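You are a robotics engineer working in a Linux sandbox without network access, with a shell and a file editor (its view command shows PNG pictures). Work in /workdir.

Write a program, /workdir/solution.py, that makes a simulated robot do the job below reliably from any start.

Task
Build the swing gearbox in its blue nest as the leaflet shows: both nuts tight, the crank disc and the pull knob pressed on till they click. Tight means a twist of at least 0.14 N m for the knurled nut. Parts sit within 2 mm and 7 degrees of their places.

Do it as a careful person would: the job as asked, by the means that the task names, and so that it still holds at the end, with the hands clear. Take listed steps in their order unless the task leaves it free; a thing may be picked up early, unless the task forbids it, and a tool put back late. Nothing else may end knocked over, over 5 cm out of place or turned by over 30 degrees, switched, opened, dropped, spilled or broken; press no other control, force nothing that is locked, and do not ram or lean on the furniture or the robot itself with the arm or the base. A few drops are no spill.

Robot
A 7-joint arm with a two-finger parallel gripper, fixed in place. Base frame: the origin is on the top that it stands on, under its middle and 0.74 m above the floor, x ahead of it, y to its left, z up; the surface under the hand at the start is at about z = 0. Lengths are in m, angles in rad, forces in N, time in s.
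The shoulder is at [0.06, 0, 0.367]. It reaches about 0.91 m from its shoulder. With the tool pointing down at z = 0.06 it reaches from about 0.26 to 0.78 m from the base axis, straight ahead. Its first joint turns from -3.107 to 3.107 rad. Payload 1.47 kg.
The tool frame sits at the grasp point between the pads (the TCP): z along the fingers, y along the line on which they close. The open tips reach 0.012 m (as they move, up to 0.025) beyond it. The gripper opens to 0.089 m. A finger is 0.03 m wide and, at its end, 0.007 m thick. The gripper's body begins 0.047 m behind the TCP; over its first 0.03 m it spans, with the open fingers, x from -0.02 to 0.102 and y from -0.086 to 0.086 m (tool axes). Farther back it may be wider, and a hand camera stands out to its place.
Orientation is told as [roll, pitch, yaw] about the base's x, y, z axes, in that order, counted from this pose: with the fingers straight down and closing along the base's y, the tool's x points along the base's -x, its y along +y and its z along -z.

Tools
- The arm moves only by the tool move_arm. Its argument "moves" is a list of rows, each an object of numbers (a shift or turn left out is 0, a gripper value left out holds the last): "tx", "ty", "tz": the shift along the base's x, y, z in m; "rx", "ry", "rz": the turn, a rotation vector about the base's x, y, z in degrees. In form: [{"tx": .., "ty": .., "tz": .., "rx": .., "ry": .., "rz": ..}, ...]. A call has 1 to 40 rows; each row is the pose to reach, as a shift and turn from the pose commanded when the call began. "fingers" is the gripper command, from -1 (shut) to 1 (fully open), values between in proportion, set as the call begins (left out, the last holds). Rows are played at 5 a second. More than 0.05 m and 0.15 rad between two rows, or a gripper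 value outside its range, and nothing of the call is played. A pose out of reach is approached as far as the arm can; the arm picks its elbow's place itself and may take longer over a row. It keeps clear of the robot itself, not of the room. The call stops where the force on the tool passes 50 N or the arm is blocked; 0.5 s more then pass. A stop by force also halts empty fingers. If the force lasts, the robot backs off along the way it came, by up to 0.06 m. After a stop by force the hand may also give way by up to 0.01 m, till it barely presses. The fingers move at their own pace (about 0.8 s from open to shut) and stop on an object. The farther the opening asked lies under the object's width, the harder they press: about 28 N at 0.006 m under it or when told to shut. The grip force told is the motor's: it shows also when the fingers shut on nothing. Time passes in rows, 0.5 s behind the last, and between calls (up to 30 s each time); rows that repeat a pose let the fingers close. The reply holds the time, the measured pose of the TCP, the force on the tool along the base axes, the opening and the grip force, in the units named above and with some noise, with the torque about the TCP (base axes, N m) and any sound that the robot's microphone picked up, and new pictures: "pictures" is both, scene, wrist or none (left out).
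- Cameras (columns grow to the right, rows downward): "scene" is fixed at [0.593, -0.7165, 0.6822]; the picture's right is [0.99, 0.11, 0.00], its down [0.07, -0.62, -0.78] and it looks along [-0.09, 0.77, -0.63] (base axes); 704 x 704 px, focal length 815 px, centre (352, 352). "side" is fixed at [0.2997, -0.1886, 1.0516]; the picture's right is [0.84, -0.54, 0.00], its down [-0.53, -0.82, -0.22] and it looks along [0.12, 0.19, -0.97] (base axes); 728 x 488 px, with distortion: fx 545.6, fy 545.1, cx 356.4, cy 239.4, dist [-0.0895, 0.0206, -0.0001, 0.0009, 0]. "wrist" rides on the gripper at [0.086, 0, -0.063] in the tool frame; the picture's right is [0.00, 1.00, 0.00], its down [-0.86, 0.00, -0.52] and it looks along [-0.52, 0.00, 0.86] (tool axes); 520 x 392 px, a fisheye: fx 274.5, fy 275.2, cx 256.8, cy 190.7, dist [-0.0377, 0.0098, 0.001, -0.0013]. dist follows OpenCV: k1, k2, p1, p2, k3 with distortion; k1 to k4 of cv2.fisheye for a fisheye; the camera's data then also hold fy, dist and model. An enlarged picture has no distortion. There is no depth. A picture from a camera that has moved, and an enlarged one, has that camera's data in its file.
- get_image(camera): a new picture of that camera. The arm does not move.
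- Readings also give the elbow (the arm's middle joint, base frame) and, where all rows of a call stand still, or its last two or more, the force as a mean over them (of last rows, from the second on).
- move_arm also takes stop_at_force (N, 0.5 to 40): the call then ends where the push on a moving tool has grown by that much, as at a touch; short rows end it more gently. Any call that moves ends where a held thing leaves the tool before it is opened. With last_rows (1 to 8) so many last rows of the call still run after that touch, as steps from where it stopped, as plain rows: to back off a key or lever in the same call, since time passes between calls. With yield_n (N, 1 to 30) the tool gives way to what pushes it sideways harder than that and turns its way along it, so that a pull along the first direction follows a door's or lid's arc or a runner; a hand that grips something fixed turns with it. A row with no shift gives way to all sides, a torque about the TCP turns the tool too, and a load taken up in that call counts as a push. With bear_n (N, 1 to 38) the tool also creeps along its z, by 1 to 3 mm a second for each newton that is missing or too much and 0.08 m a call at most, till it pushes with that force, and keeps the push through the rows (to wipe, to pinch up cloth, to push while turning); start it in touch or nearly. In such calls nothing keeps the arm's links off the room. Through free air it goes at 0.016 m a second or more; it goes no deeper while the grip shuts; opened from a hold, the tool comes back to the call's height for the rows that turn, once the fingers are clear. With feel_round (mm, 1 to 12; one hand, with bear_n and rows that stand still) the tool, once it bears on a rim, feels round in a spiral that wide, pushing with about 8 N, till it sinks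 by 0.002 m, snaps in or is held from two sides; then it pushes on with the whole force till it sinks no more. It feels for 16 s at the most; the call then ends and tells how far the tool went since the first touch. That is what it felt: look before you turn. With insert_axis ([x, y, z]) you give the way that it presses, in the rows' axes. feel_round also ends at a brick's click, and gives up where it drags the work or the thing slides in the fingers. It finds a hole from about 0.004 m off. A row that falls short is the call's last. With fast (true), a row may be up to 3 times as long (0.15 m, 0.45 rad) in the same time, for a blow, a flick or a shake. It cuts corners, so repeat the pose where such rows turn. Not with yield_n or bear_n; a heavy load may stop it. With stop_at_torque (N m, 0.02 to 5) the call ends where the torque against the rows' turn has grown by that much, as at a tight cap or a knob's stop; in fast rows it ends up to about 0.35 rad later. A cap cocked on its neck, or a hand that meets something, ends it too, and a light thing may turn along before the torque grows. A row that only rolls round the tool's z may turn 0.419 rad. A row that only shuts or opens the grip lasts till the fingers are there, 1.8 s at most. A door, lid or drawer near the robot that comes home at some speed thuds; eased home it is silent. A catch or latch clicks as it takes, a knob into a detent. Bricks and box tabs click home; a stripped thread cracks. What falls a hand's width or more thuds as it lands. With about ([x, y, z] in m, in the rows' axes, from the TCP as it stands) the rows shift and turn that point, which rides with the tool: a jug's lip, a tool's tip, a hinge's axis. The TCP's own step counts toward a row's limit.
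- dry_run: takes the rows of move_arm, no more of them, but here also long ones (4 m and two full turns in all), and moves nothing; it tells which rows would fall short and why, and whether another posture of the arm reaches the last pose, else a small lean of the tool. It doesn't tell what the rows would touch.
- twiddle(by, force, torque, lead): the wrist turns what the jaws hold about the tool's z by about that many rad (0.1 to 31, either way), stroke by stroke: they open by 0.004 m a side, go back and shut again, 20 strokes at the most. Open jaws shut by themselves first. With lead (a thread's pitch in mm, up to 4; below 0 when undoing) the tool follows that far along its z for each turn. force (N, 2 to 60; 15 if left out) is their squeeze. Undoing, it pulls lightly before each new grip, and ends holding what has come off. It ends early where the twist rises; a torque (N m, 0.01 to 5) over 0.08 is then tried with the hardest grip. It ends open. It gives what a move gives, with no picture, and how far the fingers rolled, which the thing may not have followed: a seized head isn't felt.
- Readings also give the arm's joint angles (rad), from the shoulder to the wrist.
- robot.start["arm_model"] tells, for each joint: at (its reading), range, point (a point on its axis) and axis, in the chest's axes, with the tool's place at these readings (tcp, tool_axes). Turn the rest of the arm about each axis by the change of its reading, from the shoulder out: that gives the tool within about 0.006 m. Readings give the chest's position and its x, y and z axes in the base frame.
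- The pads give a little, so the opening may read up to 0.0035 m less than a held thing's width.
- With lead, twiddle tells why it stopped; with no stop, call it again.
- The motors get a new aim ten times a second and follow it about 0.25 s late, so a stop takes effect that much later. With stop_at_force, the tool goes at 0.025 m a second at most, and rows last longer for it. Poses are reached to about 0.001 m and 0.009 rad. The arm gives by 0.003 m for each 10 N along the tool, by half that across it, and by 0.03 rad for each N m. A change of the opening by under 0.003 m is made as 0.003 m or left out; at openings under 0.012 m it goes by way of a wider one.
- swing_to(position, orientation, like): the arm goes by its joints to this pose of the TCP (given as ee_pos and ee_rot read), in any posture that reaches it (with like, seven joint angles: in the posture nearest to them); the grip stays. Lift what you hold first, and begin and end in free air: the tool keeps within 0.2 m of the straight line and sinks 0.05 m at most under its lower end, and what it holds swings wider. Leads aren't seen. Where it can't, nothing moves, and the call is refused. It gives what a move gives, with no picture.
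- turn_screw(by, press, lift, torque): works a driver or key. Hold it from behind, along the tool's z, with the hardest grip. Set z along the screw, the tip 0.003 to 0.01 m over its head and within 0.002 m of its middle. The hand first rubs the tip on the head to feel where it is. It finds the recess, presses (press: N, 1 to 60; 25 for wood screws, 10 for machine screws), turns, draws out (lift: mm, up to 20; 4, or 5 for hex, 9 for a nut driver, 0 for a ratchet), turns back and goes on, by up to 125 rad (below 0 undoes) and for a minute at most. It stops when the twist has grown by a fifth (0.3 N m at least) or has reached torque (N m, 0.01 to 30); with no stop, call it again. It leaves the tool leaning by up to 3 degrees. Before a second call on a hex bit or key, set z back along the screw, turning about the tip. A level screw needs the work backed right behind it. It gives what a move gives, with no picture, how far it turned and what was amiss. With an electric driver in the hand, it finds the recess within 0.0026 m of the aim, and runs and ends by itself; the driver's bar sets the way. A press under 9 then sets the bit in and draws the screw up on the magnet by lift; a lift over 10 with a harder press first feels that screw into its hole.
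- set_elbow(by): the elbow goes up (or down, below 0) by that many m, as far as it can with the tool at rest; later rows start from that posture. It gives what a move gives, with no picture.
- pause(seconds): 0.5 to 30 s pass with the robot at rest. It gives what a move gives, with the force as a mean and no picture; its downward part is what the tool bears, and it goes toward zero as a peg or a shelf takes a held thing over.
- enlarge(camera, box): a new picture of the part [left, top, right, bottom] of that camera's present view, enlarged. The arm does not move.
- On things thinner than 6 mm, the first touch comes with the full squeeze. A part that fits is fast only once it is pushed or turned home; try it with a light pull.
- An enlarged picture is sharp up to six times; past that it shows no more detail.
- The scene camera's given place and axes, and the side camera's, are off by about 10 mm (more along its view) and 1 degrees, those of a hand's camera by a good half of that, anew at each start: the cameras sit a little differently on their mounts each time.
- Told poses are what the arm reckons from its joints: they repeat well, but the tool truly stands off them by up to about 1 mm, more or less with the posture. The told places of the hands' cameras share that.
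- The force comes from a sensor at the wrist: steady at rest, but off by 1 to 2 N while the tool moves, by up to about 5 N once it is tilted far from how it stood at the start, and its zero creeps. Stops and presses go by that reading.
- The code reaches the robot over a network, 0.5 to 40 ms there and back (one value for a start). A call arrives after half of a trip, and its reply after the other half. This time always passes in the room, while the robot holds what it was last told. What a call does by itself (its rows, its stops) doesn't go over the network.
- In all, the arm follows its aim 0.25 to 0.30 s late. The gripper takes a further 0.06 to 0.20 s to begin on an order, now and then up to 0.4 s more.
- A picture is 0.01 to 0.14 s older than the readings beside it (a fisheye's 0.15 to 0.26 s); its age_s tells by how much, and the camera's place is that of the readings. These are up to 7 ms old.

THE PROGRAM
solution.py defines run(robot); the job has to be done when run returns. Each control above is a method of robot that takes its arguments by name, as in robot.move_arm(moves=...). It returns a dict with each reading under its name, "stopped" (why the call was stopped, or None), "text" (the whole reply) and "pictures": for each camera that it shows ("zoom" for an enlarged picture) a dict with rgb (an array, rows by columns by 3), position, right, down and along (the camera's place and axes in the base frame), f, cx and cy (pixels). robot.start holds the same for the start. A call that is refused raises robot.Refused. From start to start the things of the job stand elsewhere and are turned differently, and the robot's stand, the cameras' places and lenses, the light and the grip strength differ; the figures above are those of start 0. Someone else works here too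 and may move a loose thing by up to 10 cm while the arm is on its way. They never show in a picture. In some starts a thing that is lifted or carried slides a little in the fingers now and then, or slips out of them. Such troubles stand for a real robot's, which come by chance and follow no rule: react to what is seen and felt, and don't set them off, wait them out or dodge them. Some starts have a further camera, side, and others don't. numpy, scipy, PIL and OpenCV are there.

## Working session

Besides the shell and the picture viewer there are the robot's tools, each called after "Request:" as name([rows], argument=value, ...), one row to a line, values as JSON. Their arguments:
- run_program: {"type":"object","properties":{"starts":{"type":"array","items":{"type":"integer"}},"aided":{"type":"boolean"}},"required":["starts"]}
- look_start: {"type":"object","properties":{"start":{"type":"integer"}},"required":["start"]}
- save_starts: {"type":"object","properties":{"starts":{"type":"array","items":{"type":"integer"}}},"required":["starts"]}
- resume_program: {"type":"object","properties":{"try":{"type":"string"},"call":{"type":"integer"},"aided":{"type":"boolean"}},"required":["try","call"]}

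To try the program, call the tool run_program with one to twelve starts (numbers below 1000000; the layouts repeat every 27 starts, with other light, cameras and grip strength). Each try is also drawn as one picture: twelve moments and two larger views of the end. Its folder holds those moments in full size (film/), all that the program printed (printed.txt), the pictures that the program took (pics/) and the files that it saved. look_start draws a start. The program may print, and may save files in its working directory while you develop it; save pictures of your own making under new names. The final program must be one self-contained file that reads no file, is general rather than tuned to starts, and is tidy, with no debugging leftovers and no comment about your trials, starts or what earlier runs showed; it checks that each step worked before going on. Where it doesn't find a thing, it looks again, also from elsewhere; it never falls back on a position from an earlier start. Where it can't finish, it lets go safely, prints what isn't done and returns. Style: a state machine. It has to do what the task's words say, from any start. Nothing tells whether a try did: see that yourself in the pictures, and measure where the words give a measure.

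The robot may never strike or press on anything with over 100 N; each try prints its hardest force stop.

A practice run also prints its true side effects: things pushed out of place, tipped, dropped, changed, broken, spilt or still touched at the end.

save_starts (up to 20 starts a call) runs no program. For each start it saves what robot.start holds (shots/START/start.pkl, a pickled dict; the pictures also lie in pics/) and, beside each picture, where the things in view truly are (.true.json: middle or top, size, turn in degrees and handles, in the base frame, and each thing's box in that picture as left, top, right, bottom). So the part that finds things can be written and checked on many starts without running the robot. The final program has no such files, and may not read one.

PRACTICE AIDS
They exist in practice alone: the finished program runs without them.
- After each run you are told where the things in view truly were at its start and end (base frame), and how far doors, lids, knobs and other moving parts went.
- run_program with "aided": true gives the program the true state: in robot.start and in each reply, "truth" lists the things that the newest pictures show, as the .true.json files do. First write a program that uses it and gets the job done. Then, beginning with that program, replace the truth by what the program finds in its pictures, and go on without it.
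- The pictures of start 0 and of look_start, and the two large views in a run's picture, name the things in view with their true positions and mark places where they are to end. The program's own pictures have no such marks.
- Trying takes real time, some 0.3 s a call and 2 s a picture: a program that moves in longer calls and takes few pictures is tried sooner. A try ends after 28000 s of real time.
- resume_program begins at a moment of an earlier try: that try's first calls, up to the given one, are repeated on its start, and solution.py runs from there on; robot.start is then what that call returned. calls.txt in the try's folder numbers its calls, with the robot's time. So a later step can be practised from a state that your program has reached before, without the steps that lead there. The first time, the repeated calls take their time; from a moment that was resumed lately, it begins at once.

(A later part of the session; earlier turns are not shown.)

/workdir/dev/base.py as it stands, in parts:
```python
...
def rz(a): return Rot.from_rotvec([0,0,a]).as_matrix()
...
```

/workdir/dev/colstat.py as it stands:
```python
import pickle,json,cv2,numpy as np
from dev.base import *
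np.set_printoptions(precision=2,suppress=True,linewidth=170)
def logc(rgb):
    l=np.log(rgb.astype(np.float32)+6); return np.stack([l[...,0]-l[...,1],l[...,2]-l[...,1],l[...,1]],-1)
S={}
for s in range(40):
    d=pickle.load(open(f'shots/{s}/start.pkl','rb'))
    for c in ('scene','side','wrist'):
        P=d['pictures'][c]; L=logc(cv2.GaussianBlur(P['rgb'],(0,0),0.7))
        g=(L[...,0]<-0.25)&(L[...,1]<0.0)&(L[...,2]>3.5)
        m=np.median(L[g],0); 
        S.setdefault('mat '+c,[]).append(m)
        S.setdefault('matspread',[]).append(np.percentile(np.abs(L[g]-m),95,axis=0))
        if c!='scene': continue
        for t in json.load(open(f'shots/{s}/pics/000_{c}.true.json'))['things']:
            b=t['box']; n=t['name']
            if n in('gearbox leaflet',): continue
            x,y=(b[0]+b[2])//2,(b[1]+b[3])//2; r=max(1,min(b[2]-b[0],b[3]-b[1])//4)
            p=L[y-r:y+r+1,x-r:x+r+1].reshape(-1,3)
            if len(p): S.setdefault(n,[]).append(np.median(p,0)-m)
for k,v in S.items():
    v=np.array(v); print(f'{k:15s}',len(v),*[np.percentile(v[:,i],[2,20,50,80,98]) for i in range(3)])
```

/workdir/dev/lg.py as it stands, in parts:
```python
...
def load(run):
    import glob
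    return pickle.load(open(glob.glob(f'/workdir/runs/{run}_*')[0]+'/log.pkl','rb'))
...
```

View /workdir/view/a.png

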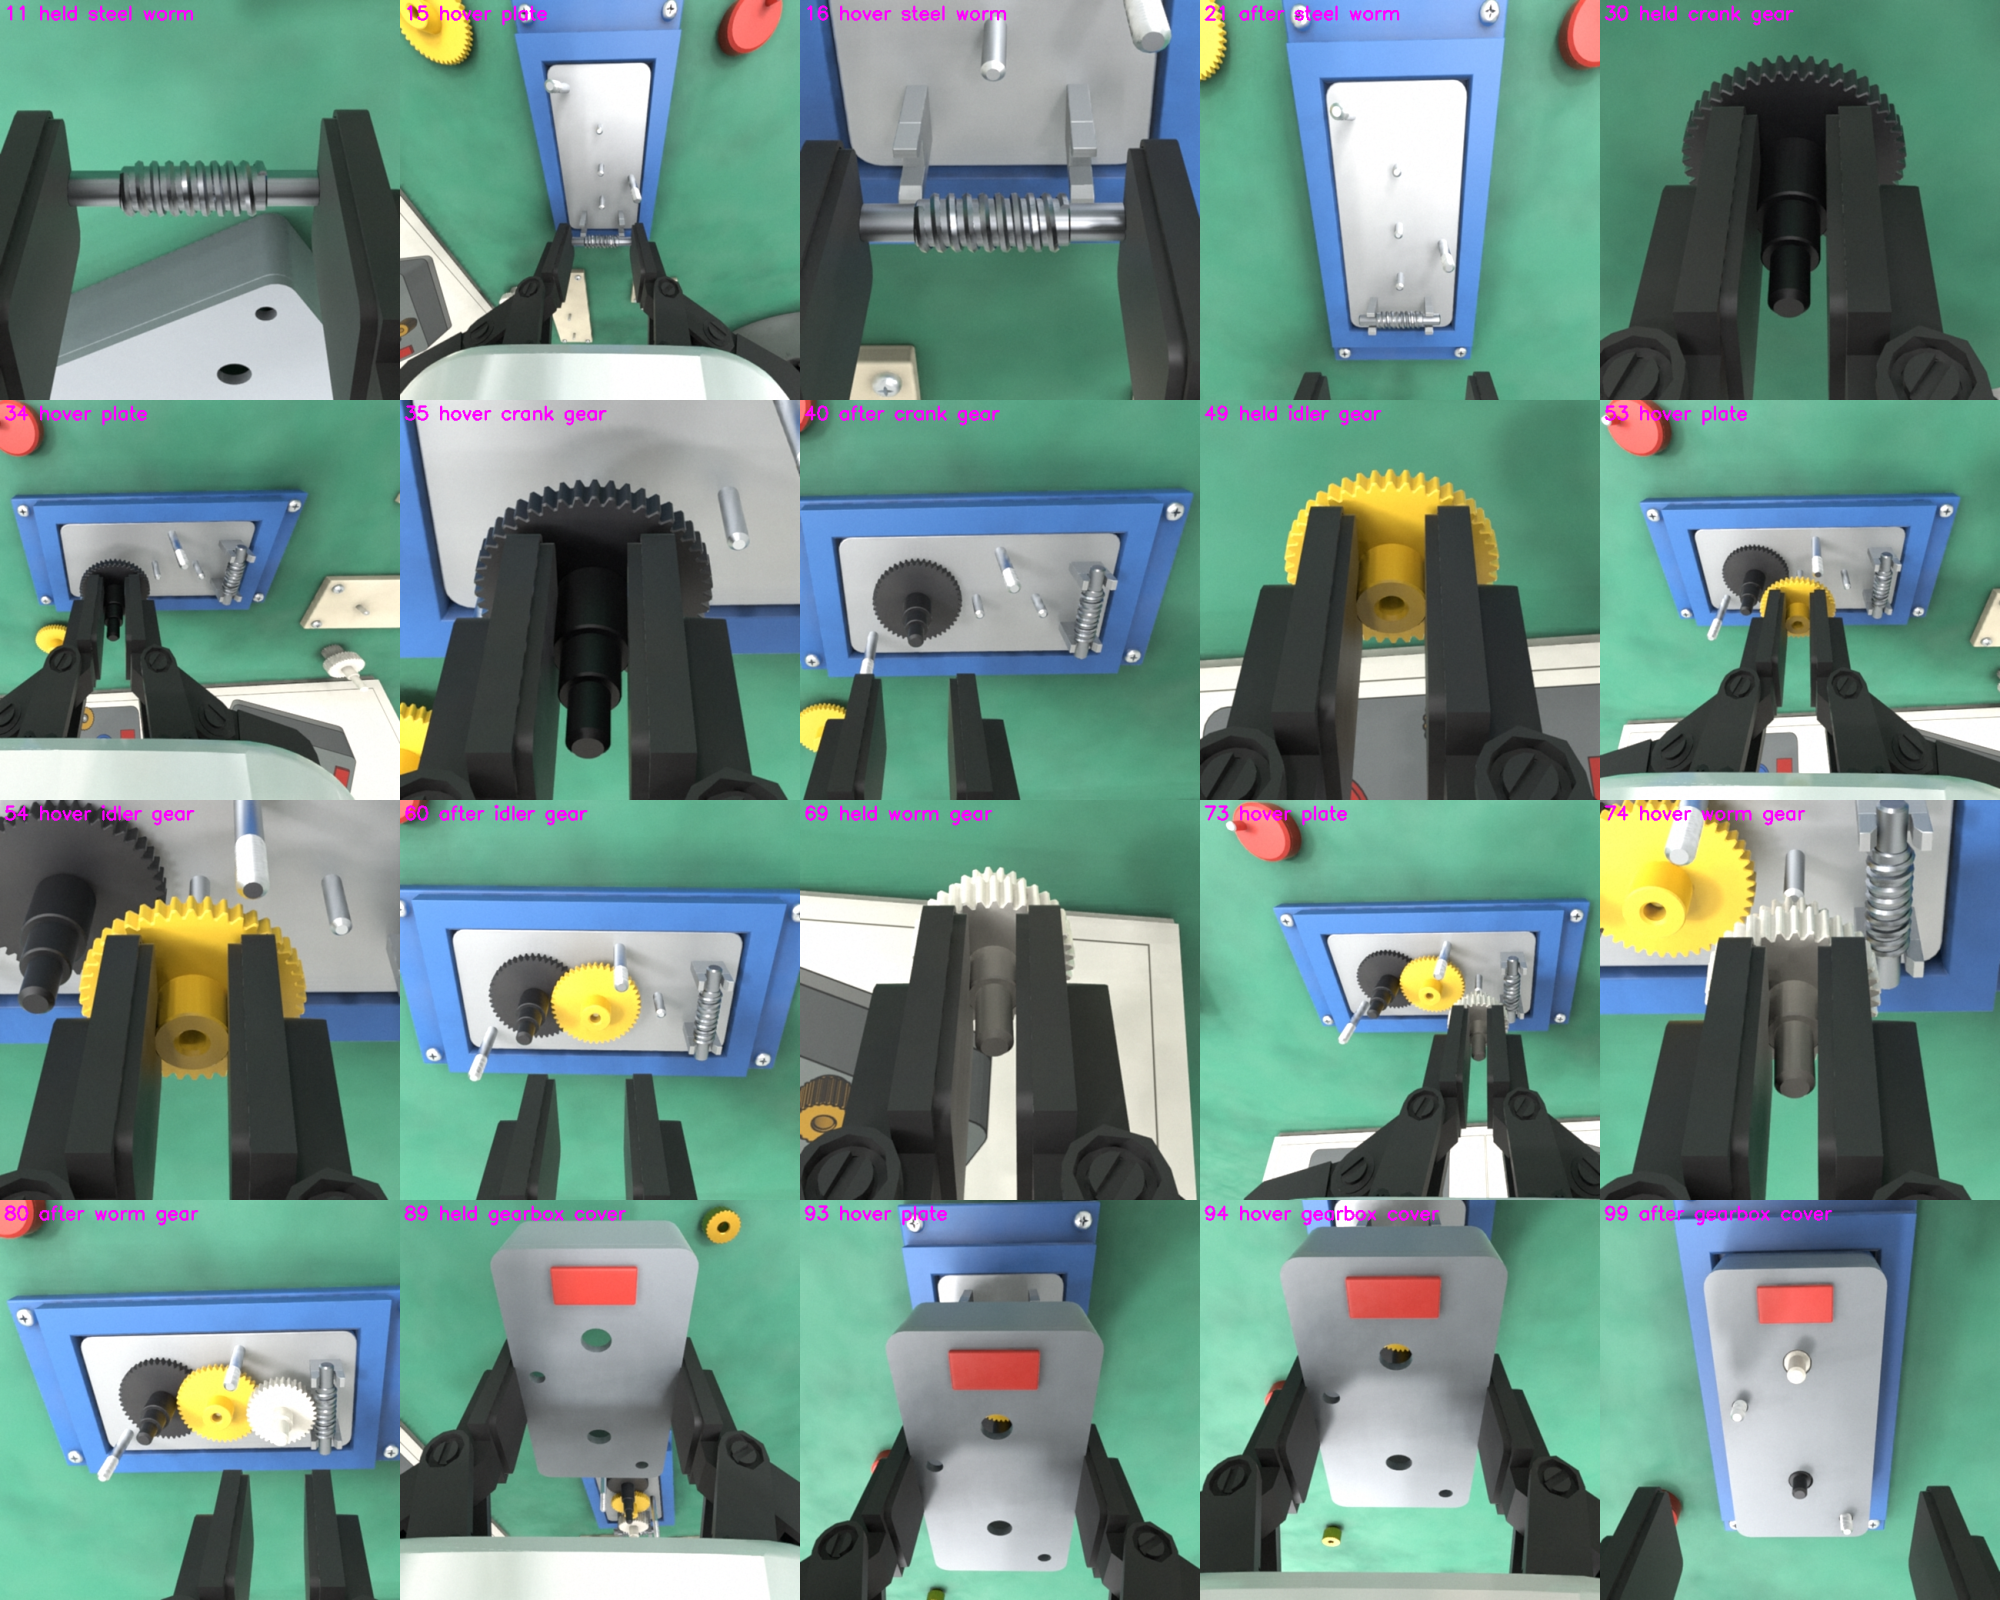

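View /workdir/view/b.png

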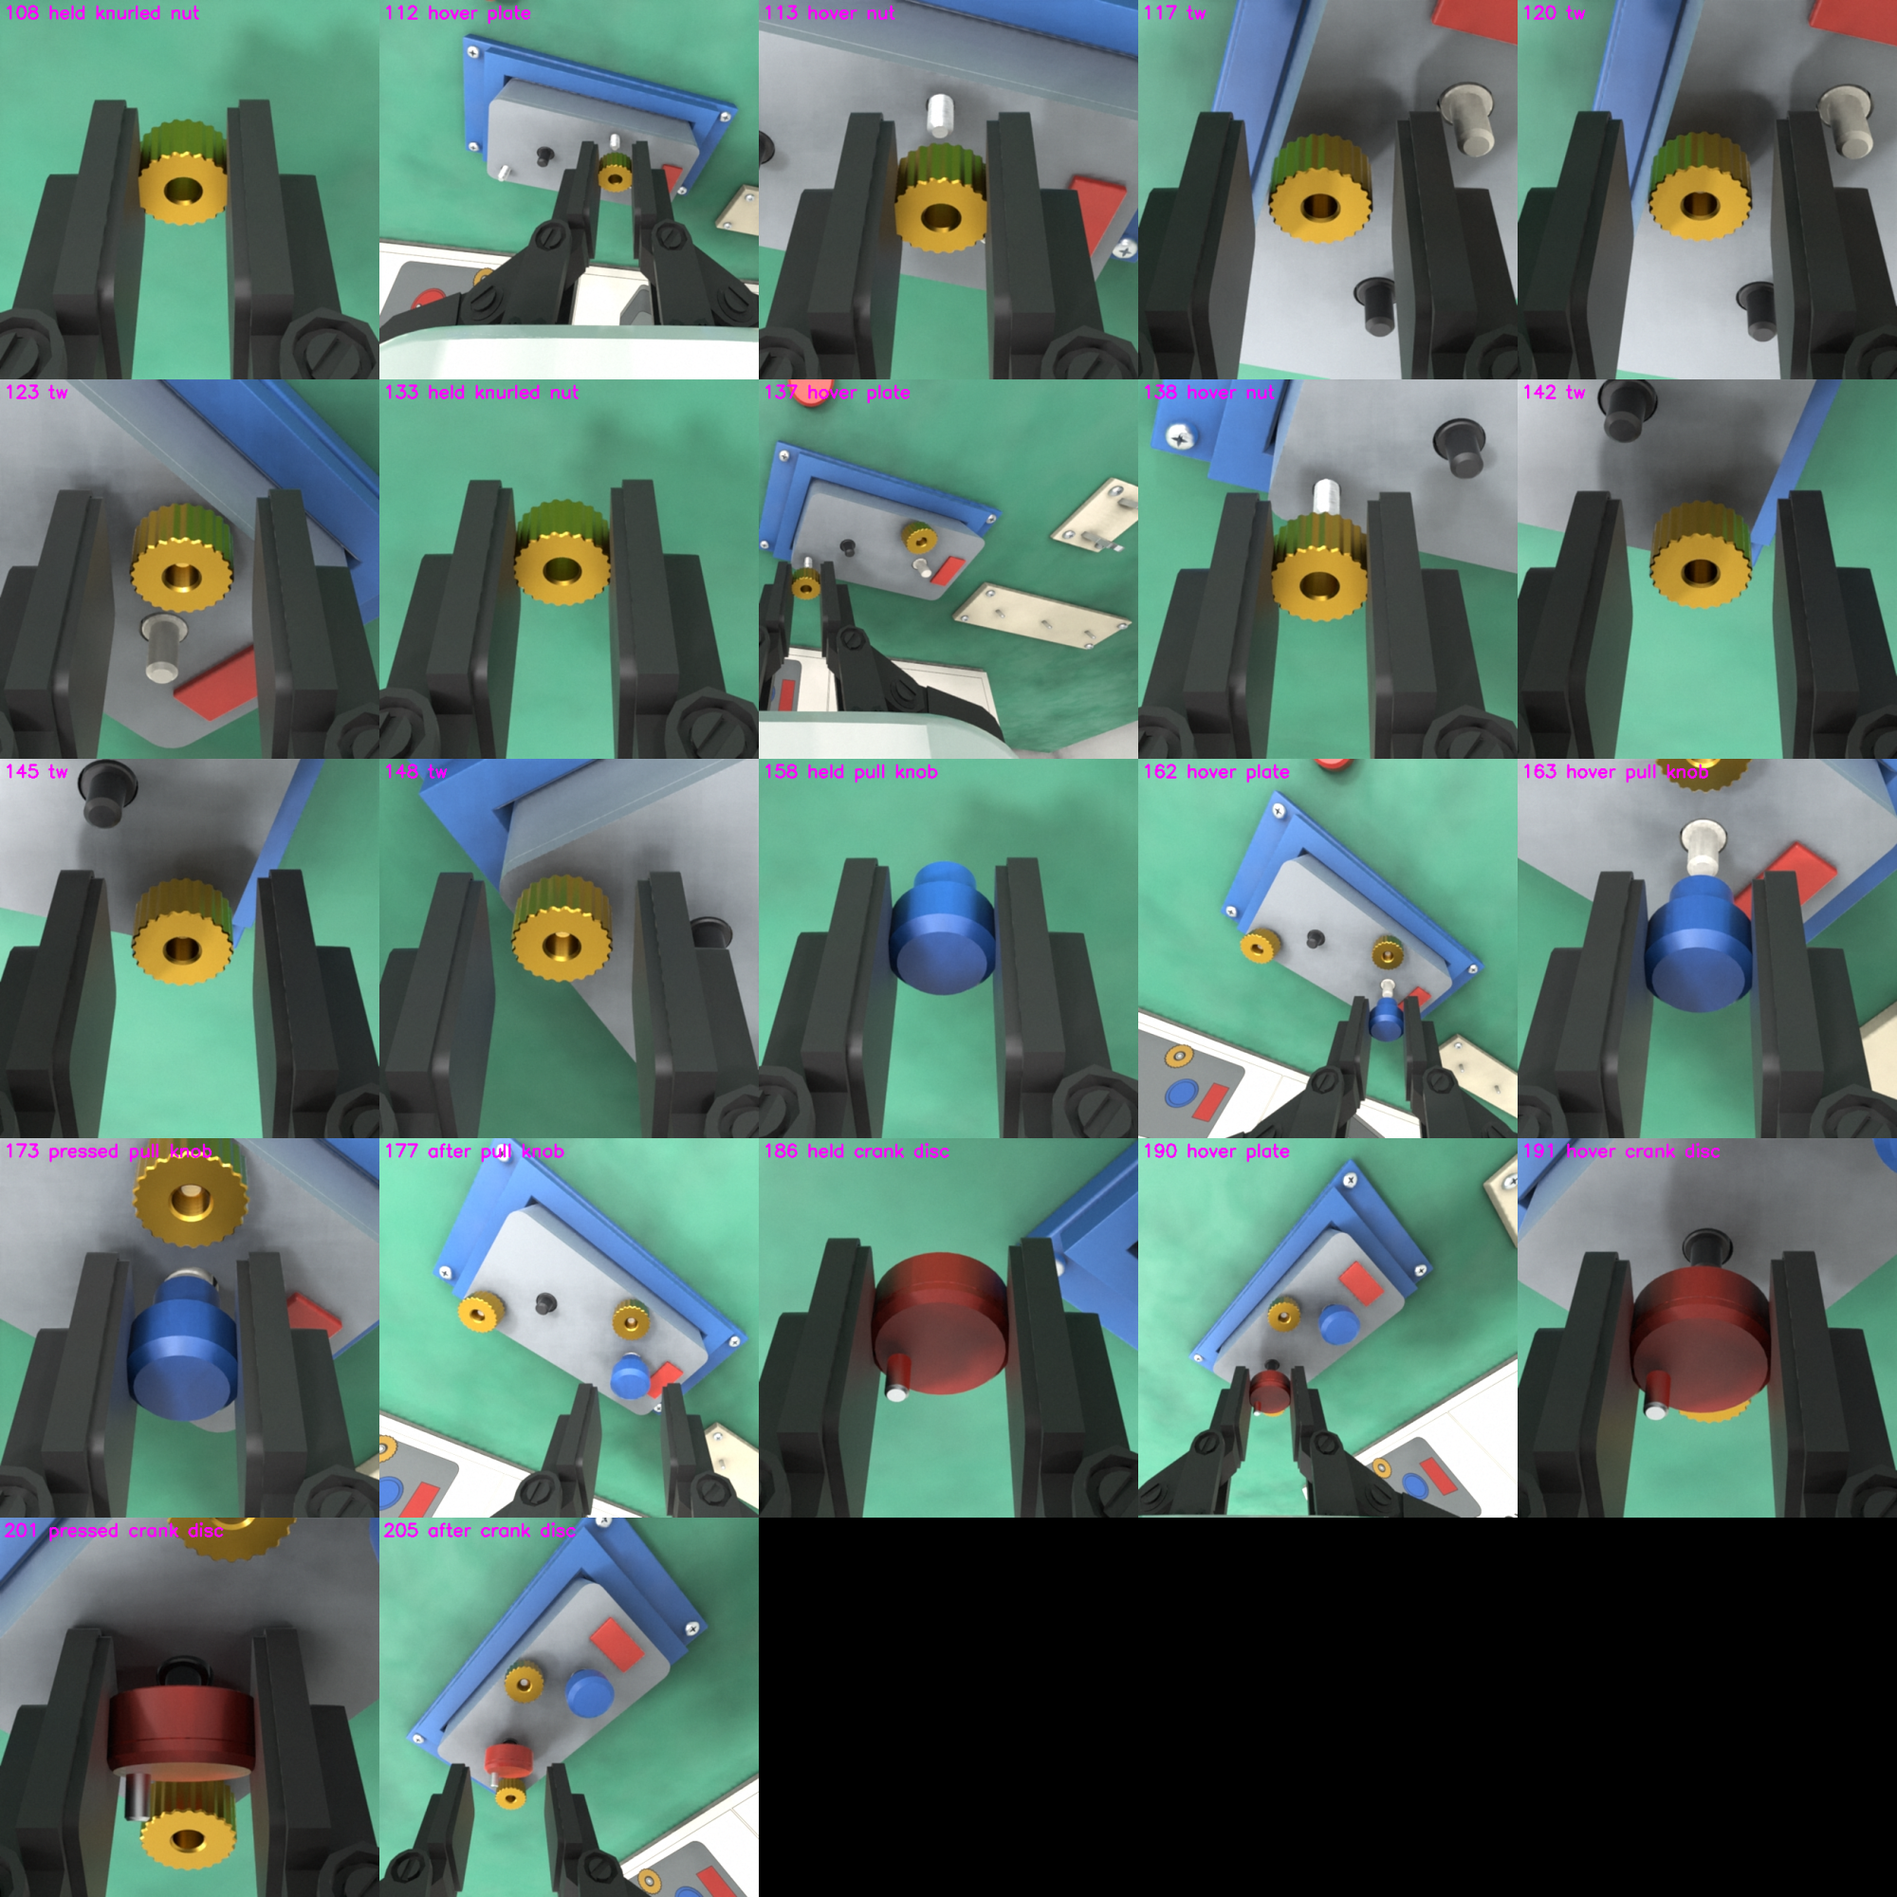

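```bash
cd /workdir; python -c "
from dev.layouts import *
for s,T in LAY.items():
    o=f'{s:2d} '
    P=T['gearbox plate']; c=np.array(P['centre']); R=rz(np.radians(P['yaw']))
    o+=f\"PL r{np.hypot(c[0]-.06,c[1]):.3f} az{np.degrees(np.arctan2(c[1],c[0]-.06)):.0f} yaw{P['yaw']:.0f} ({c[0]:.2f},{c[1]:.2f})| \"
    for n,t in sorted(T.items()):
        if n in('gearbox plate','gearbox leaflet'): continue
        p=t['centre']; r=np.hypot(p[0]-.06,p[1])
        if r>0.69 or r<0.24: o+=f'{n} r{r:.3f} ({p[0]:.2f},{p[1]:.2f}) '
    print(o, len(T))
D=np.array([rz(np.radians(T['gearbox plate']['yaw'])).T@(np.array(t['centre'])-T['gearbox plate']['centre']) for T in LAY.values() for n,t in T.items() if n not in('gearbox plate','gearbox leaflet')])
print(D.min(0),D.max(0))
"; python -c "
from dev.lg import *
L=load('009')
for i,(n,t,r) in enumerate(L):
    if 'ee_pos' in r and (i<62 or 100<i<125): print(i,n,r['clock'],r['ee_pos'],r['ee_rot'][2],r['joint angles'])
" | cut -c1-130
```

```text
 0 PL r0.384 az4 yaw-39 (0.44,0.03)| knurled nut2 r0.718 (0.76,-0.17)  11
 1 PL r0.392 az41 yaw-7 (0.36,0.26)| crank disc r0.706 (0.67,0.36)  11
 2 PL r0.476 az19 yaw-134 (0.51,0.15)| idler gear r0.787 (0.72,0.43) worm gear r0.721 (0.75,0.22)  10
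 3 PL r0.409 az48 yaw0 (0.34,0.30)|  11
 4 PL r0.513 az22 yaw-128 (0.54,0.19)| crank gear r0.762 (0.76,0.30) knurled nut2 r0.221 (0.27,-0.08) worm gear r0.715 (0.67,0.38)  11
 5 PL r0.245 az4 yaw-51 (0.30,0.02)| crank disc r0.164 (0.18,-0.11)  11
 6 PL r0.209 az7 yaw-46 (0.27,0.03)|  11
 7 PL r0.260 az-57 yaw-96 (0.20,-0.22)| crank disc r0.225 (-0.02,-0.21) worm gear r0.202 (0.18,0.17)  11
 8 PL r0.202 az-45 yaw-94 (0.20,-0.14)| crank disc r0.234 (0.28,-0.07)  11
 9 PL r0.408 az-56 yaw-89 (0.29,-0.34)| crank disc r0.749 (0.32,-0.70)  11
10 PL r0.229 az36 yaw-41 (0.24,0.14)|  11
11 PL r0.228 az-46 yaw-97 (0.22,-0.16)| knurled nut2 r0.231 (0.03,-0.23) steel worm r0.199 (0.15,-0.18) worm gear r0.240 (0.23,0.17)  11
12 PL r0.319 az-51 yaw-90 (0.26,-0.25)|  11
0 start 0.0 [0.3437, -0.3062, 0.3064] 0.0 [-0.895, -0.148, 0.07, 2.264, 0.012, 1.026, 2.307]
1 swing 2.4 [0.4199, -0.051, 0.2502] 0.997 [-0.157, -0.246, 0.017, 2.536, 0.005, 0.857, 2.0]
3 move 4.6 [0.4205, -0.0499, 0.1201] 0.997 [-0.159, 0.108, 0.019, 2.634, -0.007, 0.401, 2.012]
4 move 6.2 [0.4964, -0.132, 0.1003] 1.499 [-0.333, 0.382, 0.037, 2.297, -0.037, 0.463, 1.377]
6 move 8.8 [0.4955, -0.1321, 0.0441] 0.225 [-0.065, 0.557, -0.195, 2.264, 0.305, 0.347, 2.4]
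7 move 10.1 [0.4964, -0.1319, 0.0253] 0.227 [-0.082, 0.614, -0.169, 2.244, 0.328, 0.307, 2.379]
8 move 11.9 [0.4961, -0.1318, 0.0252] 0.227 [-0.082, 0.614, -0.169, 2.244, 0.328, 0.307, 2.379]
9 move 13.1 [0.4955, -0.1326, 0.0852] 0.227 [-0.04, 0.438, -0.234, 2.288, 0.234, 0.438, 2.45]
12 move 16.9 [0.4087, 0.058, 0.0892] 2.463 [-0.08, 0.202, 0.213, 2.667, -0.155, 0.278, 0.956]
13 move 18.0 [0.4081, 0.0579, 0.0638] 2.463 [-0.072, 0.304, 0.178, 2.649, -0.272, 0.197, 1.045]
17 move 20.0 [0.4087, 0.058, 0.049] 2.463 [-0.03, 0.363, 0.129, 2.634, -0.305, 0.152, 1.072]
18 move 21.6 [0.4087, 0.058, 0.049] 2.463 [-0.03, 0.363, 0.129, 2.634, -0.305, 0.152, 1.072]
19 move 22.8 [0.4081, 0.0581, 0.1101] 2.463 [-0.161, 0.122, 0.305, 2.676, -0.106, 0.349, 0.92]
22 move 23.6 [0.4082, 0.058, 0.1199] 2.463 [-0.164, 0.086, 0.316, 2.676, -0.07, 0.382, 0.894]
23 move 26.3 [0.1337, 0.3058, 0.1001] 2.086 [0.394, 0.11, 0.867, 2.8, -0.29, 0.279, 2.594]
25 move 27.3 [0.1335, 0.3057, 0.0513] 2.086 [0.752, 0.34, 0.389, 2.714, -0.848, 0.162, 3.019]
26 move 28.7 [0.1341, 0.3062, 0.0316] 2.084 [0.965, 0.41, 0.171, 2.683, -0.888, 0.08, 3.065]
27 move 30.4 [0.1341, 0.3062, 0.0316] 2.086 [0.965, 0.41, 0.171, 2.683, -0.89, 0.08, 3.067]
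28 move 31.6 [0.1337, 0.3056, 0.0914] 2.086 [0.599, 0.14, 0.653, 2.794, -0.33, 0.248, 2.623]
31 move 34.7 [0.4628, 0.0129, 0.0928] 0.887 [-0.061, 0.291, 0.082, 2.491, -0.054, 0.365, 2.323]
32 move 35.9 [0.4632, 0.0138, 0.0684] 0.887 [-0.077, 0.374, 0.093, 2.478, -0.099, 0.297, 2.358]
36 move 38.5 [0.4632, 0.0138, 0.0454] 0.887 [-0.056, 0.45, 0.068, 2.463, -0.11, 0.234, 2.367]
37 move 39.9 [0.4632, 0.0138, 0.0454] 0.887 [-0.056, 0.45, 0.068, 2.463, -0.11, 0.234, 2.367]
38 move 41.0 [0.463, 0.0139, 0.1105] 0.887 [-0.082, 0.236, 0.106, 2.494, -0.051, 0.415, 2.321]
41 move 41.8 [0.4625, 0.0138, 0.1203] 0.888 [-0.084, 0.204, 0.11, 2.496, -0.04, 0.445, 2.314]
42 move 43.2 [0.5582, 0.0479, 0.1004] 0.888 [0.012, 0.487, 0.084, 2.119, -0.082, 0.541, 2.409]
44 move 44.3 [0.5575, 0.0483, 0.0557] 0.888 [0.002, 0.6, 0.089, 2.103, -0.126, 0.445, 2.442]
45 move 45.7 [0.5582, 0.0474, 0.0356] 0.888 [0.01, 0.656, 0.077, 2.087, -0.127, 0.405, 2.442]
46 move 47.4 [0.5582, 0.0474, 0.0357] 0.888 [0.01, 0.654, 0.077, 2.087, -0.127, 0.405, 2.442]
47 move 48.6 [0.5582, 0.0479, 0.0961] 0.888 [0.002, 0.497, 0.093, 2.119, -0.093, 0.532, 2.417]
50 move 49.8 [0.4423, 0.0292, 0.0979] 0.888 [-0.016, 0.23, 0.084, 2.564, -0.066, 0.347, 2.381]
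51 move 51.0 [0.443, 0.0298, 0.0729] 0.888 [0.0, 0.319, 0.063, 2.55, -0.086, 0.276, 2.398]
55 move 52.6 [0.4429, 0.0301, 0.0631] 0.888 [0.01, 0.354, 0.052, 2.545, -0.091, 0.244, 2.402]
56 move 66.7 [0.4427, 0.0286, 0.0495] 0.916 [0.016, 0.401, 0.044, 2.546, -0.061, 0.182, 2.342]
57 move 68.0 [0.4418, 0.0296, 0.0496] 0.916 [0.017, 0.4, 0.044, 2.55, -0.061, 0.182, 2.342]
58 move 69.2 [0.4426, 0.0287, 0.1094] 0.914 [0.0, 0.187, 0.07, 2.576, -0.019, 0.365, 2.311]
61 move 70.0 [0.443, 0.0286, 0.1201] 0.916 [-0.002, 0.154, 0.072, 2.578, -0.012, 0.398, 2.306]
101 move 123.1 [0.599, -0.1878, 0.1004] 1.187 [0.452, 0.99, -0.969, 1.738, 0.984, 0.984, 1.037]
103 move 124.1 [0.599, -0.1886, 0.0511] 1.187 [0.419, 1.087, -0.908, 1.707, 1.061, 0.925, 1.011]
104 move 125.5 [0.5992, -0.1879, 0.0301] 1.187 [0.396, 1.122, -0.873, 1.689, 1.086, 0.895, 1.002]
105 move 127.2 [0.5992, -0.1879, 0.0302] 1.187 [0.396, 1.122, -0.873, 1.689, 1.086, 0.895, 1.002]
106 move 128.4 [0.5987, -0.1877, 0.0905] 1.187 [0.459, 1.019, -0.97, 1.735, 1.009, 0.979, 1.031]
109 move 130.4 [0.4213, 0.0192, 0.1107] 1.185 [1.443, 0.586, -1.264, 2.559, 1.025, 0.667, 1.279]
110 move 131.6 [0.4218, 0.0194, 0.0841] 1.187 [1.318, 0.627, -1.11, 2.534, 1.127, 0.623, 1.21]
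114 move 133.5 [0.4226, 0.0187, 0.0718] 1.187 [1.274, 0.665, -1.058, 2.517, 1.19, 0.62, 1.166]
115 tw 194.0 [0.4227, 0.019, 0.0705] -0.393 [1.021, 0.473, -0.817, 2.546, 0.946, 0.428, 2.897]
118 tw 253.2 [0.4218, 0.0185, 0.0692] -0.407 [0.897, 0.421, -0.705, 2.564, 0.878, 0.37, 2.943]
121 tw 287.5 [0.4222, 0.0196, 0.0689] 1.736 [0.422, 0.314, -0.293, 2.609, 0.449, 0.248, 1.112]
124 move 288.5 [0.4214, 0.0185, 0.1196] 1.736 [0.548, 0.117, -0.475, 2.644, 0.187, 0.394, 1.307]Traceback (most recent call last):
  File "<string>", line 5, in <module>
    P=T['gearbox plate']; c=np.array(P['centre']); R=rz(np.radians(P['yaw']))
      ~^^^^^^^^^^^^^^^^^
KeyError: 'gearbox plate'
```

```bash
cd /workdir; python -c "
from dev.layouts import *
for s,T in LAY.items():
    if s<13: continue
    o=f'{s:2d} '
    if 'gearbox plate' in T:
      P=T['gearbox plate']; c=np.array(P['centre']); R=rz(np.radians(P['yaw']))
      o+=f\"PL r{np.hypot(c[0]-.06,c[1]):.3f} az{np.degrees(np.arctan2(c[1],c[0]-.06)):.0f} yaw{P['yaw']:.0f} ({c[0]:.2f},{c[1]:.2f})| \"
    for n,t in sorted(T.items()):
        if n in('gearbox plate','gearbox leaflet'): continue
        p=t['centre']; r=np.hypot(p[0]-.06,p[1])
        if r>0.69 or r<0.24: o+=f'{n} r{r:.3f} ({p[0]:.2f},{p[1]:.2f}) '
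    print(o, len(T))
D=np.array([rz(np.radians(T['gearbox plate']['yaw'])).T@(np.array(t['centre'])-T['gearbox plate']['centre']) for T in LAY.values() if 'gearbox plate' in T for n,t in T.items() if n not in('gearbox plate','gearbox leaflet')])
print(D.min(0),D.max(0))
print(LAY[13])
"; python -c "
from dev.lg import *
L=load('009')
for i in (115,56): print(L[i][2]['text'])
"; ls runs/009_start0 runs/009_start0/film; head -c 1500 runs/009_start0/calls.txt
```

```text
13 crank disc r0.719 (0.74,0.23) crank gear r0.836 (0.90,-0.03) idler gear r0.696 (0.76,-0.04)  9
14 PL r0.382 az38 yaw-5 (0.36,0.24)|  11
15 PL r0.248 az35 yaw-41 (0.26,0.14)|  11
16 PL r0.397 az46 yaw-1 (0.33,0.29)| gearbox cover r0.696 (0.66,0.36)  10
17 PL r0.512 az63 yaw-89 (0.30,0.45)| crank gear r0.789 (0.17,0.78) steel worm r0.733 (0.43,0.63)  11
18 PL r0.249 az3 yaw-49 (0.31,0.01)| worm gear r0.239 (0.18,0.21)  10
19 PL r0.475 az37 yaw-131 (0.44,0.29)| crank gear r0.751 (0.58,0.54) idler gear r0.806 (0.77,0.39) knurled nut2 r0.238 (0.17,0.21)  10
20 PL r0.456 az-38 yaw176 (0.42,-0.28)| idler gear r0.794 (0.74,-0.40) knurled nut2 r0.223 (0.21,-0.17) worm gear r0.764 (0.77,-0.27)  10
21 PL r0.395 az-11 yaw-48 (0.45,-0.07)| idler gear r0.201 (0.18,0.16)  11
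22 PL r0.395 az41 yaw-3 (0.36,0.26)| gearbox cover r0.700 (0.63,0.41)  11
23 PL r0.382 az-8 yaw-45 (0.44,-0.05)| gearbox cover r0.704 (0.68,-0.33)  11
24 PL r0.277 az16 yaw-39 (0.33,0.08)| crank disc r0.221 (0.28,-0.03) knurled nut2 r0.209 (0.27,0.03)  11
25 PL r0.286 az-25 yaw-84 (0.32,-0.12)| pull knob r0.197 (0.25,-0.04)  11
26 PL r0.480 az17 yaw-136 (0.52,0.14)| crank gear r0.693 (0.60,0.43) pull knob r0.208 (0.26,0.05)  11
[-0.41383053 -0.27454936 -0.024     ] [ 0.37539615  0.26516504 -0.004     ]
{'crank gear': {'name': 'crank gear', 'centre': [0.895, -0.032, 0.017], 'size': [0.037, 0.037, 0.034], 'yaw': -18.0, 'tilt': 0, 'foot_top_z': [0.0, 0.034], 'box': [451, 319, 477, 346]}, 'idler gear': {'name': 'idler gear', 'centre': [0.755, -0.036, 0.01], 'size': [0.035, 0.035, 0.019], 'yaw': 125.0, 'tilt': 0, 'foot_top_z': [0.0, 0.019], 'box': [495, 377, 523, 394]}, 'worm gear': {'name': 'worm gear', 'centre': [0.637, 0.046, 0.018], 'size': [0.027, 0.027, 0.036], 'yaw': -88.0, 'tilt': 0, 'foot_top_z': [0.0, 0.036], 'box': [480, 430, 504, 459]}, 'steel worm': {'name': 'steel worm', 'centre': [0.629, 0.203, 0.004], 'size': [0.009, 0.042, 0.009], 'yaw': 59.0, 'tilt': 176, 'foot_top_z': [0.0, 0.009], 'box': [367, 469, 379, 495]}, 'gearbox cover': {'name': 'gearbox cover', 'centre': [0.428, 0.08, 0.014], 'size': [0.116, 0.058, 0.027], 'yaw': -115.0, 'tilt': 0, 'foot_top_z': [0.0, 0.027], 'box': [491, 541, 612, 610]}, 'knurled nut': {'name': 'knurled nut', 'centre': [0.66, 0.268, 0.006], 'size': [0.017, 0.017, 0.012], 'yaw': 163.0, 'tilt': 0, 'foot_top_z': [0.0, 0.012], 'box': [305, 467, 320, 483]}, 'knurled nut2': {'name': 'knurled nut', 'centre': [0.58, 0.27, 0.006], 'size': [0.017, 0.017, 0.012], 'yaw': -4.0, 'tilt': 0, 'foot_top_z': [0.0, 0.012], 'box': [322, 512, 338, 529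]}, 'crank disc': {'name': 'crank disc', 'centre': [0.74, 0.235, 0.009], 'size': [0.025, 0.025, 0.018], 'yaw': -3.0, 'tilt': 0, 'foot_top_z': [0.0, 0.018], 'box': [310, 420, 330, 441]}, 'pull knob': {'name': 'pull knob', 'centre': [0.592, 0.07, 0.01], 'size': [0.019, 0.019, 0.02], 'yaw': 12.0, 'tilt': 0, 'foot_top_z': [0.0, 0.02], 'box': [482, 464, 499, 484]}}
clock: 194.0
ee_pos: [0.4227, 0.019, 0.0705]
ee_rot: [0.002, 0.005, -0.393]
wrist_force: [-0.2, -0.3, 0.2]
mean force: [-0.24, -0.13, 0.26]
ft_torque: [0.04, -0.02, 0.0]
opening: 0.0248
gripper_force: 0.1
joint angles: [1.021, 0.473, -0.817, 2.546, 0.946, 0.428, 2.897]
elbow: [0.179, 0.1209, 0.6111]
chest position: [0.0, 0.0, 0.3671]
chest axes: [[1.0, 0.0, 0.0], [0.0, 1.0, 0.0], [0.0, 0.0, 1.0]]
fingers rolled: 17.279
strokes: 7
clock: 66.7
ee_pos: [0.4427, 0.0286, 0.0495]
ee_rot: [-0.007, -0.014, 0.916]
wrist_force: [-0.7, 0.5, 1.0]
mean force: [-0.65, 1.03, 7.77]
ft_torque: [-0.01, -0.01, 0.0]
opening: 0.012
gripper_force: 28.2
joint angles: [0.016, 0.401, 0.044, 2.546, -0.061, 0.182, 2.342]
elbow: [0.2231, 0.0049, 0.6159]
joints allow a turn about the tool's z of: [1.571, -6.283]
the tool went since the first touch: [0.0, -0.0007, 0.0]
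chest position: [0.0, 0.0, 0.3671]
chest axes: [[1.0, 0.0, 0.0], [0.0, 1.0, 0.0], [0.0, 0.0, 1.0]]
stopped in row 3: it sank and bears again, or is held from two sides; the commanded pose is now the measured one
runs/009_start0:
calls.txt
film
film.png
log.pkl
pics
printed.txt
solution.py

runs/009_start0/film:
00_0s.png
01_18s.png
02_29s.png
03_46s.png
04_72s.png
05_92s.png
06_110s.png
07_123s.png
08_253s.png
09_363s.png
10_458s.png
11_509s.png
1 2.4 s swing_to
2 2.4 s get_image
3 4.6 s move_arm
4 6.2 s move_arm
5 6.2 s get_image
6 8.8 s move_arm
7 10.1 s move_arm
8 11.9 s move_arm
9 13.1 s move_arm
10 13.1 s get_image
11 13.1 s enlarge
12 16.9 s move_arm
13 18.0 s move_arm
14 18.0 s get_image
15 18.0 s enlarge
16 18.0 s enlarge
17 20.0 s move_arm
18 21.6 s move_arm
19 22.8 s move_arm
20 22.8 s get_image
21 22.8 s enlarge
22 23.6 s move_arm
23 26.3 s move_arm
24 26.3 s get_image
25 27.3 s move_arm
26 28.7 s move_arm
27 30.4 s move_arm
28 31.6 s move_arm
29 31.6 s get_image
30 31.6 s enlarge
31 34.7 s move_arm
32 35.9 s move_arm
33 35.9 s get_image
34 35.9 s enlarge
35 35.9 s enlarge
36 38.5 s move_arm
37 39.9 s move_arm
38 41.0 s move_arm
39 41.0 s get_image
40 41.0 s enlarge
41 41.8 s move_arm
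42 43.2 s move_arm
43 43.2 s get_image
44 44.3 s move_arm
45 45.7 s move_arm
46 47.4 s move_arm
47 48.6 s move_arm
48 48.6 s get_image
49 48.6 s enlarge
50 49.8 s move_arm
51 51.0 s move_arm
52 51.0 s get_image
53 51.0 s enlarge
54 51.0 s enlarge
55 52.6 s move_arm
56 66.7 s move_arm
57 68.0 s move_arm
58 69.2 s move_arm
59 69.2 s get_image
60 69.2 s enlarge
61 70.0 s move_arm
62 72.0 s move_arm
63 72.0 s get_image
64 72.7 s move_arm
65 74.1 s move_arm
66 76.3 s move_arm
67 77.4 s move_arm
68 77.4 s get_image
69 77.5 s enlarge
70 79.3 s move_arm
71 80.5 s move_arm
72 80.5 s get_image
73 80.5 s enlarge
74 80.5 s enlarge
75 82.1 s move_arm
76 92.0 s move_arm
77 93.5 s move_arm
78 94.7 s move_arm
79 94.7 s get_image
80 94.7 s en
```

```bash
cd /workdir; sed -i "s/            b=t\['box'\]; n=t\['name'\]/            if 'box' not in t: continue\n            b=t['box']; n=t['name']/" dev/colstat.py; python -m dev.colstat; grep -h -A12 -i "dry" runs/00*/printed.txt | head -30; cat dev/e1.py | head -40
```

```text
mat scene       40 [-0.65 -0.61 -0.57 -0.54 -0.49] [-0.28 -0.23 -0.21 -0.18 -0.14] [4.68 4.82 4.91 4.97 5.04]
matspread       120 [0.07 0.08 0.09 0.11 0.12] [0.02 0.03 0.03 0.04 0.05] [0.19 0.26 0.34 0.4  0.55]
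crank gear      40 [0.17 0.47 0.51 0.53 0.55] [0.04 0.18 0.2  0.21 0.22] [-1.18 -1.11 -1.05 -0.92 -0.34]
idler gear      39 [0.72 0.75 0.77 0.77 0.79] [-1.05 -0.96 -0.93 -0.91 -0.83] [-0.08  0.1   0.17  0.24  0.3 ]
worm gear       38 [0.54 0.56 0.57 0.58 0.59] [0.13 0.14 0.15 0.15 0.16] [0.07 0.24 0.39 0.45 0.53]
steel worm      39 [0.3  0.37 0.45 0.5  0.54] [0.14 0.17 0.19 0.21 0.23] [-0.58 -0.42 -0.29 -0.16  0.07]
gearbox cover   40 [0.48 0.51 0.52 0.53 0.54] [0.22 0.23 0.23 0.24 0.24] [-0.02  0.09  0.13  0.16  0.24]
knurled nut     80 [0.72 0.77 0.78 0.8  0.82] [-0.8  -0.76 -0.72 -0.68 -0.63] [-0.47 -0.32 -0.22 -0.14  0.01]
crank disc      40 [1.39 1.48 1.56 1.59 1.63] [0.07 0.09 0.09 0.1  0.12] [-0.79 -0.69 -0.64 -0.57 -0.4 ]
pull knob       40 [-0.    0.04  0.07  0.1   0.29] [0.55 0.69 0.72 0.73 0.74] [-0.71 -0.24 -0.14 -0.05  0.05]
mat side        40 [-0.62 -0.56 -0.53 -0.5  -0.44] [-0.25 -0.22 -0.2  -0.17 -0.12] [4.58 4.66 4.83 4.9  5.03]
mat wrist       40 [-0.6  -0.56 -0.54 -0.5  -0.46] [-0.26 -0.21 -0.2  -0.18 -0.13] [4.67 4.79 4.86 4.96 5.11]
gearbox plate   37 [0.51 0.52 0.54 0.54 0.55] [0.2  0.21 0.21 0.21 0.22] [-0.13 -0.05 -0.01  0.1   0.31]
def run(robot):
    a=Arm(robot)
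    T={}
    for t in robot.start['truth']: T.setdefault(t['name'],t)
    print(robot.start['truth'])
    c=np.array(T['gearbox plate']['centre']); c[2]=0.02
    try:
        az=np.arctan2(c[1],c[0]-0.06)
        for k,(dy,h) in enumerate([(0.6,0.10),(1.6,0.10),(2.6,0.10),(3.6,0.12),(4.6,0.10),(5.6,0.10)]):
            R=down(az+dy)
            p=c+[0,0,h]
            p[:2]+=(R@np.array([0.02,0,0]))[:2]
            if k==0:
                a.swing(p+[0,0,0.15],R)
            r=a.line(p,R,hold=2)
            if k==0: print(r['text'])
            w=a.image()
            if k==0: print(a.last['text'])
            u=project(w,c)[0]
            z=a.zoom([u[0]-100,u[1]-100,u[0]+100,u[1]+100],tag='plate')
            print({k:(v if k!='rgb' else v.shape) for k,v in z.items()})
            if k==0: print(a.last['text'],a.last.keys())
        for o in (0.06,0.04,0.02,0.01,0.0):
            a.grip(o)
            a.image()
    finally:
        a.save()
```

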